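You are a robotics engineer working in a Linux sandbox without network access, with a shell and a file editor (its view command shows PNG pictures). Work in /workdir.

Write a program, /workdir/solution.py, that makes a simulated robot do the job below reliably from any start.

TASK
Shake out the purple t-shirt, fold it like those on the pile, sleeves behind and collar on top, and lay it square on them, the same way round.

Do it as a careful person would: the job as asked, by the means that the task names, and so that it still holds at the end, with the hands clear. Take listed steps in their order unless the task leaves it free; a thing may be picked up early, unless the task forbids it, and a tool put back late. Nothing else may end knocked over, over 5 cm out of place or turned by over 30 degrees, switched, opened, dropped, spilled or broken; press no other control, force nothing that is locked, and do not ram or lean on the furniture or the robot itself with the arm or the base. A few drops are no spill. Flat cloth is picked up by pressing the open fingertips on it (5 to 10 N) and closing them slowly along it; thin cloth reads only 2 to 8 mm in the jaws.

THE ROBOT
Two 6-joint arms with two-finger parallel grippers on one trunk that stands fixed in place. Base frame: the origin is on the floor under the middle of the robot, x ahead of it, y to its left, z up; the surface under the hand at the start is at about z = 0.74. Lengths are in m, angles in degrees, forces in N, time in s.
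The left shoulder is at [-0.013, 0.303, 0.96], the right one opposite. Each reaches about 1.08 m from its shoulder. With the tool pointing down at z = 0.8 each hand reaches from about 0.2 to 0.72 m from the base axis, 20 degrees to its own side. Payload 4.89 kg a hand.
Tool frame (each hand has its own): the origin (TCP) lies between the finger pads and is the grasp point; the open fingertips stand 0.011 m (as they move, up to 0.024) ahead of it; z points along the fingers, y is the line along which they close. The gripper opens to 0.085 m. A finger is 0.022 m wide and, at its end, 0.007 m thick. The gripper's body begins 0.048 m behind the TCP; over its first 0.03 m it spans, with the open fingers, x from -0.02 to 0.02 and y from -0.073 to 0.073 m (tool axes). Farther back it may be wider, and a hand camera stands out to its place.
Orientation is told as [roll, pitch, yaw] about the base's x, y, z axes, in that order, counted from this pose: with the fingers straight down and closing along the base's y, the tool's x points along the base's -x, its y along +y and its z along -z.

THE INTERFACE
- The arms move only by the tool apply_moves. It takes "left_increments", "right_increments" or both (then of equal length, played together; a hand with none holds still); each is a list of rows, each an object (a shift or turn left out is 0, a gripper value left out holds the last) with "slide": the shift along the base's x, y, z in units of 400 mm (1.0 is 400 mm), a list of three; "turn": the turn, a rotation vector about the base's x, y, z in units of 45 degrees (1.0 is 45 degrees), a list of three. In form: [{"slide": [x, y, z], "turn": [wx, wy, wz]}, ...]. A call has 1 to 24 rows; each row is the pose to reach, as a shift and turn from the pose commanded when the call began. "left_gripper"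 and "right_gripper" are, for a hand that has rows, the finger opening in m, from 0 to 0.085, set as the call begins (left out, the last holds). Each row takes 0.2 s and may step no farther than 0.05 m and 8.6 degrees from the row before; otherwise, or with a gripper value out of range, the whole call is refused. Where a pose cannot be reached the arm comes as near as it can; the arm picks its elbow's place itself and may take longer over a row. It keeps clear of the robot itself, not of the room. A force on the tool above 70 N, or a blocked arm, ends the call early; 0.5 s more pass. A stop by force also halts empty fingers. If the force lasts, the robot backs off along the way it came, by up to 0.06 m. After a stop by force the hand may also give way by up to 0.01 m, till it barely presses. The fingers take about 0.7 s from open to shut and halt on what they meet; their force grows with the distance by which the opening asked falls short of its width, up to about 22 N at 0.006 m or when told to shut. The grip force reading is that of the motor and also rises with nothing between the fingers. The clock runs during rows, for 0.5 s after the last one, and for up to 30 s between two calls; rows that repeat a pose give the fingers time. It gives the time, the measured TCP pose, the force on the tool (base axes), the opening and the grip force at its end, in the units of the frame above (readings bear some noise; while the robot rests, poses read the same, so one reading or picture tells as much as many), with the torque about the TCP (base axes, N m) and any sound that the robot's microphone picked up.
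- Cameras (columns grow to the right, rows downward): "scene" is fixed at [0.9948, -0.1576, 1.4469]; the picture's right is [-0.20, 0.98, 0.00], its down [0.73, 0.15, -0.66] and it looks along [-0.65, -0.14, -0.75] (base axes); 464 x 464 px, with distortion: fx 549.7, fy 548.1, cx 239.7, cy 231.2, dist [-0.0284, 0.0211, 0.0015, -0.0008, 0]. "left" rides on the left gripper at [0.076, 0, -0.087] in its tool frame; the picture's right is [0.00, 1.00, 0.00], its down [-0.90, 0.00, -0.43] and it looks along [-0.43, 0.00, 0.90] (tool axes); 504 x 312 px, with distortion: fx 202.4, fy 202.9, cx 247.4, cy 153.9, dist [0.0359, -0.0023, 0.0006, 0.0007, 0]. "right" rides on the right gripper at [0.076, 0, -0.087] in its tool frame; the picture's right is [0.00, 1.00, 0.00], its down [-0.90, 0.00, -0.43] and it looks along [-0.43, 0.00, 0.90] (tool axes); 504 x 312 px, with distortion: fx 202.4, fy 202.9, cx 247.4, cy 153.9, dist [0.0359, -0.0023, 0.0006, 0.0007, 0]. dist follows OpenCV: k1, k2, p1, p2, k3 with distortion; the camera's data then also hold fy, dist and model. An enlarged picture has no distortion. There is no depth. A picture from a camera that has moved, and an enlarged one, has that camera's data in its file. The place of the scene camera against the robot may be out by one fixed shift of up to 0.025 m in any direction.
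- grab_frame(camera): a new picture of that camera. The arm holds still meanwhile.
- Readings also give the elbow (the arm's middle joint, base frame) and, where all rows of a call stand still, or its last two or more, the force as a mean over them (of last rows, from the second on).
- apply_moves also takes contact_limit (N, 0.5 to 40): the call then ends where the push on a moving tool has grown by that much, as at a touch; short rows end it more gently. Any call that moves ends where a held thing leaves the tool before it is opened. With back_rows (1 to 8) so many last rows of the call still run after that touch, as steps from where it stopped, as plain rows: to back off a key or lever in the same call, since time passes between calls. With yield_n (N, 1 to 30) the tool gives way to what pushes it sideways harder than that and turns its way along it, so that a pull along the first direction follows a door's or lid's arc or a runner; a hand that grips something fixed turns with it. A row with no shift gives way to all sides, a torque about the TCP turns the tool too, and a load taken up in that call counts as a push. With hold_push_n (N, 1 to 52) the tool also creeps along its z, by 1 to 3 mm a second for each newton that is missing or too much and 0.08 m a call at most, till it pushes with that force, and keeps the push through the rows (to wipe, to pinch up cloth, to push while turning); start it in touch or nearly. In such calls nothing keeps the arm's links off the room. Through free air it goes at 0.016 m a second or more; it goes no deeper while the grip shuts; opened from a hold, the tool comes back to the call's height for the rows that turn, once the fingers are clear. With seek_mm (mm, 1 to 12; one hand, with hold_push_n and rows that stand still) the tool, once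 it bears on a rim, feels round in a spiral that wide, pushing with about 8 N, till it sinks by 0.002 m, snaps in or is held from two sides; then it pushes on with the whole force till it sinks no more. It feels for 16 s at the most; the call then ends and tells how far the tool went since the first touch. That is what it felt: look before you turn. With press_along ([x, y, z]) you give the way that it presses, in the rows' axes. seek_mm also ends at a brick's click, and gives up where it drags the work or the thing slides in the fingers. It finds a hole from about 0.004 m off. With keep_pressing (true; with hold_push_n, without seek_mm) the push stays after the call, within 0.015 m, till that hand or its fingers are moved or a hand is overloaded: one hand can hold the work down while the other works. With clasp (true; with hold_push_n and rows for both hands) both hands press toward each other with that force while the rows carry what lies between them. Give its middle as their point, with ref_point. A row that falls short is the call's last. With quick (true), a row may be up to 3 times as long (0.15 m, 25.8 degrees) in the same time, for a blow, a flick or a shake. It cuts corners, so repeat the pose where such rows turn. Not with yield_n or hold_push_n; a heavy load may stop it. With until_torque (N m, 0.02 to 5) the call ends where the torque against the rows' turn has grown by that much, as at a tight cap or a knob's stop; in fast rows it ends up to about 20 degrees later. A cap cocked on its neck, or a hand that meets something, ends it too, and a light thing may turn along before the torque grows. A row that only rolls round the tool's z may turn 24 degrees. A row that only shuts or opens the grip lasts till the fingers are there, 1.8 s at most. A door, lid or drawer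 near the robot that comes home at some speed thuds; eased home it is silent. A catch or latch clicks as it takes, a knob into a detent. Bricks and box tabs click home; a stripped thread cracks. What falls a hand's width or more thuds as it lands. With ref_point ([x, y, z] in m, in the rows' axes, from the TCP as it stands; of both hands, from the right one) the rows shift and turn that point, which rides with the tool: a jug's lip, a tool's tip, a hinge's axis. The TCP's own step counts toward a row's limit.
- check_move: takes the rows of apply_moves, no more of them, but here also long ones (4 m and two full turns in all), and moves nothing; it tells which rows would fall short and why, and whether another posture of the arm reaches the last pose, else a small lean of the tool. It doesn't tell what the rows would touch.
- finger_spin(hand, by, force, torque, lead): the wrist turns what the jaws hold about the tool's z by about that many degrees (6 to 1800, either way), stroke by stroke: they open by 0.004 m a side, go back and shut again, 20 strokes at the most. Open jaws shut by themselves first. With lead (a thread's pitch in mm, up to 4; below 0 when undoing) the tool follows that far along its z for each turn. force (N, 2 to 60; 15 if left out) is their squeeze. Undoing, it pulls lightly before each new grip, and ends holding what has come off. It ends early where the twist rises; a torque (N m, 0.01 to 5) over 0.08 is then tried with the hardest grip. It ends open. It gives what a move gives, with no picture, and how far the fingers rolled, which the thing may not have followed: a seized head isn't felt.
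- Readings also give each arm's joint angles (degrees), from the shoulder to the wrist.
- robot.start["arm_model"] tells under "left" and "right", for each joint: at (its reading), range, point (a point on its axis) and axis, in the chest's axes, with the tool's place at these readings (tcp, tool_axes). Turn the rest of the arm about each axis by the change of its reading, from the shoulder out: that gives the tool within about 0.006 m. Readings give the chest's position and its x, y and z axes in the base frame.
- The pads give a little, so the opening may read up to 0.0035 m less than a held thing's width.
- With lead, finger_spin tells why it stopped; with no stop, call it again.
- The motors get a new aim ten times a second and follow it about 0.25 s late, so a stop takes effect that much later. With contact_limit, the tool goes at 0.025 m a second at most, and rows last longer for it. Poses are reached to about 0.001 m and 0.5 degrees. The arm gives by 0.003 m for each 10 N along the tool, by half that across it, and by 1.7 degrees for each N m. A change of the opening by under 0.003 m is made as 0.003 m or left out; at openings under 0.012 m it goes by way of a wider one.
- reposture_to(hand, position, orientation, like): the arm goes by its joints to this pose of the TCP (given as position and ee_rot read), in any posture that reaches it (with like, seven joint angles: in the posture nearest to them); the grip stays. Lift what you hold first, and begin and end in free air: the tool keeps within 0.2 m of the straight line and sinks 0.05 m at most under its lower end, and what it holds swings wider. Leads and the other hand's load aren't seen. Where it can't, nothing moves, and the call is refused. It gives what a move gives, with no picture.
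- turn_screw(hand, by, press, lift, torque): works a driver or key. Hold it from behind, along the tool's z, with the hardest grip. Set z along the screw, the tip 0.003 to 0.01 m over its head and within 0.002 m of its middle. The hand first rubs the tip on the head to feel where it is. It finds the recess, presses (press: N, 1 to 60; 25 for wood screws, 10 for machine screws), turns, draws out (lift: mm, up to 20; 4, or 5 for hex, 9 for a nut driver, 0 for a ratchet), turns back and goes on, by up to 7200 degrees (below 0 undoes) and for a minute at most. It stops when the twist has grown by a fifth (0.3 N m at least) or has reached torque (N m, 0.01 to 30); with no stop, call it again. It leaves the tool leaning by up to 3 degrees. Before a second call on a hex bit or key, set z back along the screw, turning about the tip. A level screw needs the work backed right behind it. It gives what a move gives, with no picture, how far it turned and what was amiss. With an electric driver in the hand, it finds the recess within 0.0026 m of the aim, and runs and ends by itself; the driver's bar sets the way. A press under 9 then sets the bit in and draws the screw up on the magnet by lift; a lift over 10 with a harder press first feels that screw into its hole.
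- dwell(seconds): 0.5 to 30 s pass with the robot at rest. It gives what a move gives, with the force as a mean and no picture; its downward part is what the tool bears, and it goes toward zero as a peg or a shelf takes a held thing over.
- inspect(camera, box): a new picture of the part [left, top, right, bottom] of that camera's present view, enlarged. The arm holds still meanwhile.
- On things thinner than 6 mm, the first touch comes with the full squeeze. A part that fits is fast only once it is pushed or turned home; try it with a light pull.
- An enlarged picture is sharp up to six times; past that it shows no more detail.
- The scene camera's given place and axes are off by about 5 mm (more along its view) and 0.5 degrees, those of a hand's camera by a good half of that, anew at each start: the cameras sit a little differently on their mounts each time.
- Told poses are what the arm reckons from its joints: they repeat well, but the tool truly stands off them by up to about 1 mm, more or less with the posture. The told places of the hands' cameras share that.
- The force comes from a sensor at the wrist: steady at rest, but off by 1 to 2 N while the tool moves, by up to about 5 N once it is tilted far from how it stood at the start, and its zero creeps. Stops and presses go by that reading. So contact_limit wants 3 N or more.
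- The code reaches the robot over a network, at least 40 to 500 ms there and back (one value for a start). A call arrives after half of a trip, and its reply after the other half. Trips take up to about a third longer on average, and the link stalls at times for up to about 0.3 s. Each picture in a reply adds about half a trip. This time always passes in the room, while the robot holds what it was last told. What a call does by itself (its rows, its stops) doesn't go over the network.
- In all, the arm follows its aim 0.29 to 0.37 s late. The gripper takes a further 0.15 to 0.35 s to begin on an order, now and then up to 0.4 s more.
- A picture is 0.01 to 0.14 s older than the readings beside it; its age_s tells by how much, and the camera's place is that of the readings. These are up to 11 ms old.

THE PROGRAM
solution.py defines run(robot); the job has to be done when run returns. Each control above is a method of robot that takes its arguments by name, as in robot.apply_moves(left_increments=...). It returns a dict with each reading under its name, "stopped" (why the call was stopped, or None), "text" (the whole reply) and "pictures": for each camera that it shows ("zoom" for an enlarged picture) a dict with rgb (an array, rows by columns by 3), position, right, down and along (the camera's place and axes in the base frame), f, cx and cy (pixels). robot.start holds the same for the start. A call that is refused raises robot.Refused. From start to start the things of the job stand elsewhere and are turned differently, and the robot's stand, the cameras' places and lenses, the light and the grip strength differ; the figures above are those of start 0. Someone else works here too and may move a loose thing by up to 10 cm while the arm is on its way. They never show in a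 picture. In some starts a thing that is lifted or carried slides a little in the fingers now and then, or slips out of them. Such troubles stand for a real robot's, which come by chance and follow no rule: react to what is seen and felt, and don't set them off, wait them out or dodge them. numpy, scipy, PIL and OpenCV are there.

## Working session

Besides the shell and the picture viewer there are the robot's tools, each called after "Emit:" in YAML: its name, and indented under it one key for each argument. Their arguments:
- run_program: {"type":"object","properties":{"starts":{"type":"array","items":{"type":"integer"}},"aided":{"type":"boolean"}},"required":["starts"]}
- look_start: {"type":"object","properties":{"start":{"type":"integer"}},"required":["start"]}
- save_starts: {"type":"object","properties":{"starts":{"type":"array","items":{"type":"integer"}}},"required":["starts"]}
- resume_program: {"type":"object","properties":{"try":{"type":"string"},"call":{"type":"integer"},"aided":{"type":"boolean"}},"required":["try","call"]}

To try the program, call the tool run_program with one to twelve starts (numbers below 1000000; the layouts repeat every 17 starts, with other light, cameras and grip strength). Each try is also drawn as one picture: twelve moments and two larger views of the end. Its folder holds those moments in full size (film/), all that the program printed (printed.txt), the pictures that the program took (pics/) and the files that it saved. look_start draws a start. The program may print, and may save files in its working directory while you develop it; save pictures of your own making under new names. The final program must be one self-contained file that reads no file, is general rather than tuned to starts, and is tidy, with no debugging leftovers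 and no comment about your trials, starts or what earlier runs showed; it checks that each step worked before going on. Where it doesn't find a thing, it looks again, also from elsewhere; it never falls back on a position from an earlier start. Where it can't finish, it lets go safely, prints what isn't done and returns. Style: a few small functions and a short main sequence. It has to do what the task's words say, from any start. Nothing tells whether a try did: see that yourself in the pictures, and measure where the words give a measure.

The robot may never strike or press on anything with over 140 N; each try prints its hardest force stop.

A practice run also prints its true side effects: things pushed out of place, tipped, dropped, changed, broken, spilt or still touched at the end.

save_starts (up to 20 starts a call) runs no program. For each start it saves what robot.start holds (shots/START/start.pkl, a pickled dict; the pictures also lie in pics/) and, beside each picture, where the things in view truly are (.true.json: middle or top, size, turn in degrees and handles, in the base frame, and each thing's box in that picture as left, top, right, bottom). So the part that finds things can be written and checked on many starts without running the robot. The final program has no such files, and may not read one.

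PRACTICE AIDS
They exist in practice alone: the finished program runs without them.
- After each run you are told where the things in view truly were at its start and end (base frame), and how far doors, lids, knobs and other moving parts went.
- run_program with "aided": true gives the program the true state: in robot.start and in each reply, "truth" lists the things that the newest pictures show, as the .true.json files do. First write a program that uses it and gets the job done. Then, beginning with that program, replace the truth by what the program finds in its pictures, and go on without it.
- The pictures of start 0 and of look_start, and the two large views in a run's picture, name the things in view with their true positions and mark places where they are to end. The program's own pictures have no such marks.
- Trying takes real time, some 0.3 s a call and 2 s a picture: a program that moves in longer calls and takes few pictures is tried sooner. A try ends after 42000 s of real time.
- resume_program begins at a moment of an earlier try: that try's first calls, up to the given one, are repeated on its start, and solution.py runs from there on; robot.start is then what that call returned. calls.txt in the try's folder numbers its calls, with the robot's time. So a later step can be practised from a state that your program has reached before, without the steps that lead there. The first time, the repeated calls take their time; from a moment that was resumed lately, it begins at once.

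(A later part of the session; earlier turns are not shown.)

```bash
cd /workdir; cat dev/t_hang.py; cat dev/t_pl.py; cat dev/tb.py; cat dev/mocks.sh; head -30 runs/034_start35/calls.txt; ls runs/034_start35 | head -40; cat dev/line.sh
```

```text
from tb import *
S=np.array([.178,.208])
def show(p): return p and (round(p.cost),[(h[0],int(p.pinches[h].askew),int(m.norm(q[0,3:5])),int(m.norm(q[:,3:5]).max()),int(m.norm(q[-1,3:5]))) for h,q in p.paths.items()])
def pushes(t,g):
    x,y=t.pile.local(g.origin).round(3); L=[(t.pile,[x,0]),(t.pile.shifted([x,0]),[0,y]),(g,[0,-y]),(t.pile.shifted([x,0]),[-x,0])]
    return [(lambda o:o and (o.hand[0],round(o.cost)))(m.plan_push(t,f,np.array(s))) for f,s in L if any(s)]
if __name__=='__main__':
  for k in map(int,sys.argv[1:]):
    t=table(k); t0=time.time(); G=m.pile_places(t)
    print(k,'pile',t.frame.local(t.pile.origin).round(2),'goals',[(100*t.pile.local(g.origin)).round().astype(int).tolist() for g in G],round(time.time()-t0,1))
    for side in (1,-1):
        f=min(m.folding_places(t,side),key=lambda o:o[0])[1]; pk=m.Frame(f.world([0,.32]),f.angle); t0=time.time()
        p=m.plan_delivery(t,pk,S,True,G)
        print('  ',side,'package',t.frame.local(pk.origin).round(2),round(m.wrap(pk.angle)),end=' ')
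        if not p:
            s=m.plan_stopover(t,pk,S,True,G); print('STOP',show(s),s and (t.frame.local(s.note[0].origin).round(2),round(m.wrap(s.note[0].angle))),end=' ')
            p=s and m.plan_delivery(t,s.note[0],S,False,G)
        print(show(p),p and (t.pile.local(p.note[0].origin).round(2),pushes(t,p.note[0])),round(time.time()-t0,1),'s',flush=True)
from tb import *
for k in map(int,sys.argv[1:]):
    t=table(k); print(k,'pile',t.frame.local(t.pile.origin).round(2),round(m.wrap(t.pile.angle-t.frame.angle)))
    for side in (1,-1):
        P=sorted(m.folding_places(t,side),key=lambda o:o[0])
        print('   ',side,[(round(c),(100*t.frame.local(f.origin)).round().astype(int).tolist(),round(m.wrap(f.angle-t.frame.angle)),int(100*t.frame.local(f.world([[.09,-.03],[-.09,-.03]]))[:,1].min())) for c,f in P[:4]],flush=True)
"""load the current build and a surveyed table of layout k (cached)"""
import sys, os, glob, pickle, time, numpy as np, importlib.util
sys.path.insert(0,'/workdir/dev'); import geo; from lay import L; from surv import survey
os.makedirs('/tmp/mock/tb',exist_ok=True); os.chdir('/tmp/mock/tb')
src=open('/workdir/solution.py').read(); src=src[:src.index('_log = open')]
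import types; m=types.ModuleType('m'); exec(src,m.__dict__)
def table(k):
    d,P=survey(k)
    t=m.Table.__new__(m.Table); v=m.overhead(P[0],.01); c=m.garment(v,v.purple&v.seen); t.shirt_at=c.points.mean(0); t.frame=m.table_edge(v,t.shirt_at); t.read(P[1:])
    pk=L[k]['folded pink t-shirt']; f=m.Frame(pk['centre'][:2],pk['yaw']+90); t.set_pile(types.SimpleNamespace(),f)
    return t
export OMP_NUM_THREADS=1; cd /workdir
(for k in "$@"; do python3 dev/mock2.py $k; done > /tmp/m1.txt 2>&1 ) & ( for k in "$@"; do python3 dev/mock2.py $k up; done > /tmp/m2.txt 2>&1); wait; cat /tmp/m1.txt /tmp/m2.txt | tr -d "'" | sort -n -s -k1,1
1 2.6 s apply_moves
2 2.8 s grab_frame
3 5.0 s apply_moves
4 5.2 s grab_frame
5 7.3 s apply_moves
6 7.5 s grab_frame
7 10.3 s apply_moves
8 10.4 s grab_frame
9 15.7 s apply_moves
10 15.8 s grab_frame
11 40.6 s apply_moves
12 40.7 s grab_frame
13 44.5 s apply_moves
14 46.1 s apply_moves
15 48.0 s apply_moves
16 49.9 s apply_moves
17 51.7 s apply_moves
18 55.1 s apply_moves
19 59.4 s apply_moves
20 61.9 s apply_moves
21 67.5 s apply_moves
22 68.8 s apply_moves
23 70.4 s apply_moves
24 72.3 s apply_moves
25 74.6 s apply_moves
26 74.7 s grab_frame
27 78.7 s apply_moves
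28 80.4 s apply_moves
29 82.1 s apply_moves
30 83.7 s apply_moves
calls.txt
film
film.png
log.txt
pics
poses.txt
printed.txt
solution.py
v01_.png
v02_.png
v03_draw.png
v04_tips.png
v05_tips.png
v06_draw.png
v07_tips.png
v08_tips.png
v09_hem.png
v10_hem.png
v11_hem.png
v12_tips.png
v13_hem.png
v14_side.png
v15_side.png
v16_half.png
v17_placed.png
v18_placed.png
w16_half.png
w17_placed.png
w17_side-1.png
w17_side1.png
w18_placed.png
cd /workdir; for d in runs/$1_*; do echo "== ${d#runs/}: $(grep -E "^ *[0-9.]+ (draw_out|lay_by_tips|lay_by_hem|fold_sides|fold_in_half|push_pile|lay_on_pile|PRINT|SUCCESS|end|  stopover)" $d/log.txt | sed -E 's/ call [0-9]+//; s/^ +//; s/\.[0-9] +/:/; s/lay_by_//; s/draw_out/draw/; s/fold_in_//; s/fold_//; s/PRINT //; s/Starting over: the/**/' | tr '\n' ' ')"; done
```

```bash
cd /workdir; bash dev/line.sh 034 2>&1 | head -40; cat dev/t_p.py; cat dev/mock2.py
```

```text
== 034_start34: 36:draw 67:tips 99:hem 101:hem 103:tips 140:hem 183:hem 224:sides 304:half 312:** shirt could not be folded in half 314:draw 345:tips 375:tips 406:hem 438:hem 470:hem 504:hem 542:tips 577:tips 613:draw 643:tips 677:tips 707:hem 740:Not done: cap 742:end 
== 034_start35: 40:draw 74:tips 109:tips 146:draw 183:tips 215:tips 250:hem 294:hem 296:hem 298:tips 335:hem 368:sides 423:half 450:lay_on_pile 524:SUCCESS 526:end 
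== 034_start36: 33:draw 62:tips 92:tips 93:draw 126:tips 162:tips 199:hem 242:sides 302:half 326:lay_on_pile 326:stopover 382:push_pile 480:push_pile 505:Starting over: a corner of the shirt hangs down the pile's side 508:draw 542:tips 576:hem 611:hem 661:hem 664:hem 666:tips 703:hem 733:Not done: cap 735:end 
== 034_start37: 35:draw 63:tips 93:tips 124:hem 159:sides 209:half 233:lay_on_pile 233:stopover 355:SUCCESS 355:Starting over: practice 358:draw 389:tips 420:tips 452:hem 483:hem 517:hem 551:hem 582:tips 618:tips 652:hem 688:hem 721:Not done: cap 723:end 
== 034_start38: 34:draw 65:tips 100:hem 143:hem 179:hem 210:sides 266:half 297:lay_on_pile 297:stopover 355:push_pile 448:push_pile 470:SUCCESS 472:end 
== 034_start41: 34:draw 69:tips 98:tips 126:draw 155:tips 185:tips 219:draw 248:tips 277:hem 313:hem 354:hem 397:sides 454:half 480:lay_on_pile 480:stopover 609:SUCCESS 611:end 
== 034_start42: 32:draw 66:tips 96:hem 129:hem 162:sides 213:half 222:** shirt could not be folded in half 224:draw 255:tips 290:tips 328:hem 368:hem 407:hem 442:sides 504:half 528:lay_on_pile 605:SUCCESS 608:end 
== 034_start43: 35:draw 68:tips 103:tips 139:hem 176:sides 238:half 270:lay_on_pile 270:stopover 333:stopover 333:push_pile 333:** folded shirt could not be laid on the pile 338:draw 371:tips 402:hem 437:hem 477:sides 542:half 577:lay_on_pile 577:stopover 631:stopover 700:stopover 700:push_pile 700:** folded shirt could not be laid on the pile 704:draw 739:Not done: cap 741:end 
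== 034_start44: 35:draw 65:tips 99:hem 142:sides 221:half 251:lay_on_pile 251:stopover 426:push_pile 426:** folded shirt could not be laid on the pile 428:draw 459:tips 491:hem 534:hem 566:sides 659:half 690:lay_on_pile 729:Not done: cap 732:end 
== 034_start46: 34:draw 64:tips 97:hem 99:hem 101:tips 132:hem 170:hem 211:hem 250:sides 311:half 342:lay_on_pile 342:stopover 399:push_pile 484:push_pile 494:Starting over: a corner of the shirt hangs down the pile's side 496:draw 526:tips 528:draw 562:tips 597:tips 630:hem 667:hem 704:hem 742:Not done: cap 744:end 
== 034_start47: 34:draw 68:tips 97:hem 134:sides 193:half 220:lay_on_pile 220:stopover 275:push_pile 364:push_pile 374:** shirt on the pile is of another size and not showing its collar in the middle 376:draw 410:tips 443:hem 445:hem 447:tips 449:draw 483:tips 516:draw 550:tips 579:tips 614:draw 650:tips 681:tips 717:hem 755:Not done: cap 757:end 
== 034_start50: 35:draw 67:tips 97:hem 133:hem 162:hem 200:hem 236:sides 294:half 326:lay_on_pile 326:stopover 434:push_pile 434:** shirt on the pile is not showing its front 437:draw 469:tips 499:draw 537:tips 571:tips 610:hem 650:sides 713:half 740:Not done: cap 742:end 
"""show pinch spots on the picture taken at a call"""
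from tb import *
import cv2,re
def pic(d,call):
    d=f'/workdir/runs/{d}/'; pics=[p for p in sorted(glob.glob(d+'pics/*.png'),key=lambda p:int(os.path.basename(p).split('_')[0])) if not os.path.basename(p).startswith('000')]
    grabs=[int(l.split()[0]) for l in open(d+'calls.txt') if 'grab_frame' in l]; return geo.load(pics[grabs.index(call)])
def ortho(P,pk,z,half=.15,res=.0007):
    g=np.stack(np.meshgrid(np.arange(half,-half,-res),np.arange(half,-half,-res)),-1)
    ray=np.dstack([pk.world(g),np.full(g.shape[:2],.74+z)])-P['position']; dd=ray@P['along']; x,y=ray@P['right']/dd,ray@P['down']/dd
    k1,k2=P['dist'][:2]; r2=x*x+y*y; q=1+r2*(k1+r2*k2)
    return np.ascontiguousarray(cv2.remap(np.ascontiguousarray(P['rgb']),np.float32(P['f']*x*q+P['cx']),np.float32(P['fy']*y*q+P['cy']),cv2.INTER_CUBIC)[...,::-1])
if __name__=='__main__':
  ims=[]
  for d in sorted(glob.glob('/workdir/runs/034_*')):
    Ls=open(d+'/log.txt').read().split('\n'); on=False
    for l in Ls:
        a=list(map(float,re.findall(r'-?\d+\.?\d*',l.split('{')[0])))
        if re.search(r'\d (\w+) call',l): on='lay_on_pile' in l or 'push_pile' in l
        if 'see purple' in l: call=int(l.split()[5])
        if on and '  rect' in l and abs(a[4]-a[5])>0 and 'see pink' not in prev: pk=m.Frame(a[1:3],a[3])
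        if on and re.search(r'(left|right) closing',l): S=(S if 'closing' in prev else [])+[(l.split()[1],a[3:8])]
        if on and '  pinch' in l:
            P=pic(os.path.basename(d),call); im=ortho(P,pk,.014); w=re.findall(r"'(\w+)', ([\d.]+)",l)
            for h,p in S:
                q=(.15-pk.local(np.array(p[:2])))/.0007; e=(.15-pk.local(np.array(p[:2])+np.array(p[3:5])/1000))/.0007
                cv2.circle(im,tuple(map(int,q)),4,(0,255,0),-1); cv2.line(im,tuple(map(int,q)),tuple(map(int,e)),(0,255,255),1); cv2.putText(im,f'{h[0]} {dict(w)[h]}',(int(q[0])-40,int(q[1])+60),0,.6,(0,0,255),2)
            c=(.15-pk.local(P['position'][:2])); cv2.putText(im,f'{d[-2:]} {a[0]} cam{pk.local(P["position"][:2]).round(2)}',(3,16),0,.6,(0,0,255),2); ims.append(cv2.resize(im,(330,330)))
        prev=l
  cv2.imwrite('/workdir/v/a.png',np.vstack([np.hstack((ims+[0*ims[0]]*6)[i:i+6]) for i in range(0,len(ims),6)]))
"""kinematic mock: real survey pictures, then a scripted drawn shirt; checks planners and bugs"""
import sys, os, glob, pickle, json, time, numpy as np, cv2, importlib.util
sys.path.insert(0,'/workdir/dev'); import geo, mock1; from lay import L
from scipy.spatial.transform import Rotation as Rot
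FLAT=mock1.FLAT; R0=mock1.R0
k=int(sys.argv[1]); os.makedirs(f'/tmp/mock/{k}{"u"*(len(sys.argv)>2)}',exist_ok=True); os.chdir(f'/tmp/mock/{k}{"u"*(len(sys.argv)>2)}')
sp=importlib.util.spec_from_file_location('m','/workdir/solution.py'); m=importlib.util.module_from_spec(sp); sp.loader.exec_module(m)
from surv import survey; d,P=survey(k)
pk=L[k]['folded pink t-shirt']; PILE=m.Frame(pk['centre'][:2],pk['yaw']+90); RECT=np.array([(.09,-.11),(.09,.11),(-.09,.11),(-.09,-.11)])
W=dict(poly=None,frame=None,bear=None,q=list(P))
class Robot(mock1.Robot):
    def apply_moves(s,**a): return dict(super().apply_moves(**a),stopped=None,text='')
    def grab_frame(s,camera):
        if camera=='scene': return dict(pictures={camera:s.start['pictures'][camera]})
        if W['q']: return dict(pictures={camera:W['q'].pop(0)})
        p=dict(s.start['pictures'][camera]); R=Rot.from_euler('xyz',s.st[camera+'_ee_rot'],degrees=True).as_matrix()@R0
        p.update(position=s.st[camera+'_position']+R@[.076,0,-.087],right=R@[0,1,0],down=R@[-.903,0,-.43],along=R@[-.43,0,.903])
        im=np.full((312,504,3),170,np.uint8)
        def draw(f,q,z,c):
            q=np.vstack([np.linspace(a,b,8) for a,b in zip(q,np.roll(q,-1,0))])
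            cv2.fillPoly(im,[np.nan_to_num(geo.project(p,np.c_[f.world(q),np.full(len(q),.74+z)])).round().astype(np.int32)],c)
        B=RECT*.3+[0,-.06]; draw(PILE,RECT,.03,(200,110,150)); draw(PILE,B,.03,(200,130,60))
        if W['poly'] is None:
            if m._S.tag=='' and W.get('pile'): return dict(pictures={camera:P[0]})
            W['pile']=1
        else:
            z=.052 if m.norm(W['frame'].origin-PILE.origin)<.02 else .008; draw(W['frame'],W['poly'],z,(135,100,180))
            if W['bear'] is not None: draw(W['frame'],B+W['bear'],z,(200,130,60))
        p['rgb']=im; return dict(pictures={camera:p})
def after(name,fn):
    f=getattr(m,name)
    def g(*a,**k):
        t=time.time(); o=f(*a,**k); fn(o,*a); (not o or time.time()-t>5) and print(f'{name}:{bool(o)}:{time.time()-t:.0f}s',end=' '); return o
    setattr(m,name,g)
def drawn(o,*a):
    if o: W.update(frame=o,poly=np.array([(0,-.03),(.04,.02),(.09,.2),(.06,.36),(0,.47),(-.07,.35),(-.05,.2),(-.03,.02)]),bear=None)
def tips(o,*a):
    if o: W.update(frame=m.Frame(o.world([0,.33]),o.angle+180),poly=np.minimum(FLAT,[1,.36]),bear=np.array([0,.25]) if len(sys.argv)>2 and len(a)<5 else None)
def hem(o,*a):
    if o: W.update(frame=m.Frame(o.world([0,-.015]),o.angle),poly=FLAT*[1,1]-np.outer(FLAT[:,0]*(abs(FLAT[:,0])>.22),[.1,0]),bear=None); print('lay',round(m.wrap(o.angle-a[1].frame.angle)),a[1].frame.local(o.origin).round(2),end=' ')
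after('draw_out',drawn); after('lay_by_tips',tips); after('lay_by_hem',hem)
_c=m.Arms.carry
def carry(s,plan,*a,**k):
    o=_c(s,plan,*a,**k); t=m._S.tag
    if t in('side','half','tug','placed'): print(t,plan and (''.join(h[0] for h in plan.paths),round(plan.cost))+tuple(f'{p.askew}>{plan.paths[h][-1,5]-plan.paths[h][0,5]:.0f}' for h,p in plan.pinches.items() if p.askew)+((round(list(plan.paths.values())[0][-1,5]-list(plan.paths.values())[0][0,5]),[int(m.norm(p[-1,3:5])) for p in plan.paths.values()]) if t in('tug','placed') else ()),end=' ')
    if o and t=='side':
        q=np.vstack([np.linspace(a,b,6) for a,b in zip(W['poly'],np.roll(W['poly'],-1,0))]) if len(W['poly'])<20 else W['poly']
        for p in plan.pinches.values():
            x,y=W['frame'].local(p.spot); side=np.sign(x); z=(q[:,1]<.17) if y<.16 else q[:,1]>=.17; q[z&(side*q[:,0]>.092),0]=side*.092
        W['poly']=q
    if o and t=='half': W.update(frame=m.Frame(W['frame'].world([0,.32]),W['frame'].angle),poly=RECT*[1,1.1],bear=None)
    if o and t=='placed': W.update(frame=plan.note[0],poly=RECT,bear=np.array([0,.02]))
    return o
m.Arms.carry=carry
_sp=m.Table.set_pile
def sp(t,a,f):
    global PILE
    if W['frame'] is not None and W['bear'] is not None and m.norm(W['frame'].origin-PILE.origin)<.02: W['frame']=f
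    PILE=f; _sp(t,a,f)
m.Table.set_pile=sp
r=Robot(int(d.split('start')[1]) if os.path.exists('/workdir/shots/'+d.split('start')[1]) else k,None); r.start['pictures']={c:geo.load(f'{d}/pics/000_{c}.png') for c in ('scene','left','right')}
m.LAST_START=0; m.V['cap']=1e5 ; m.stack=m._stack; print(k,end=' '); m.run(r); print('clock',r.st['clock'])
```

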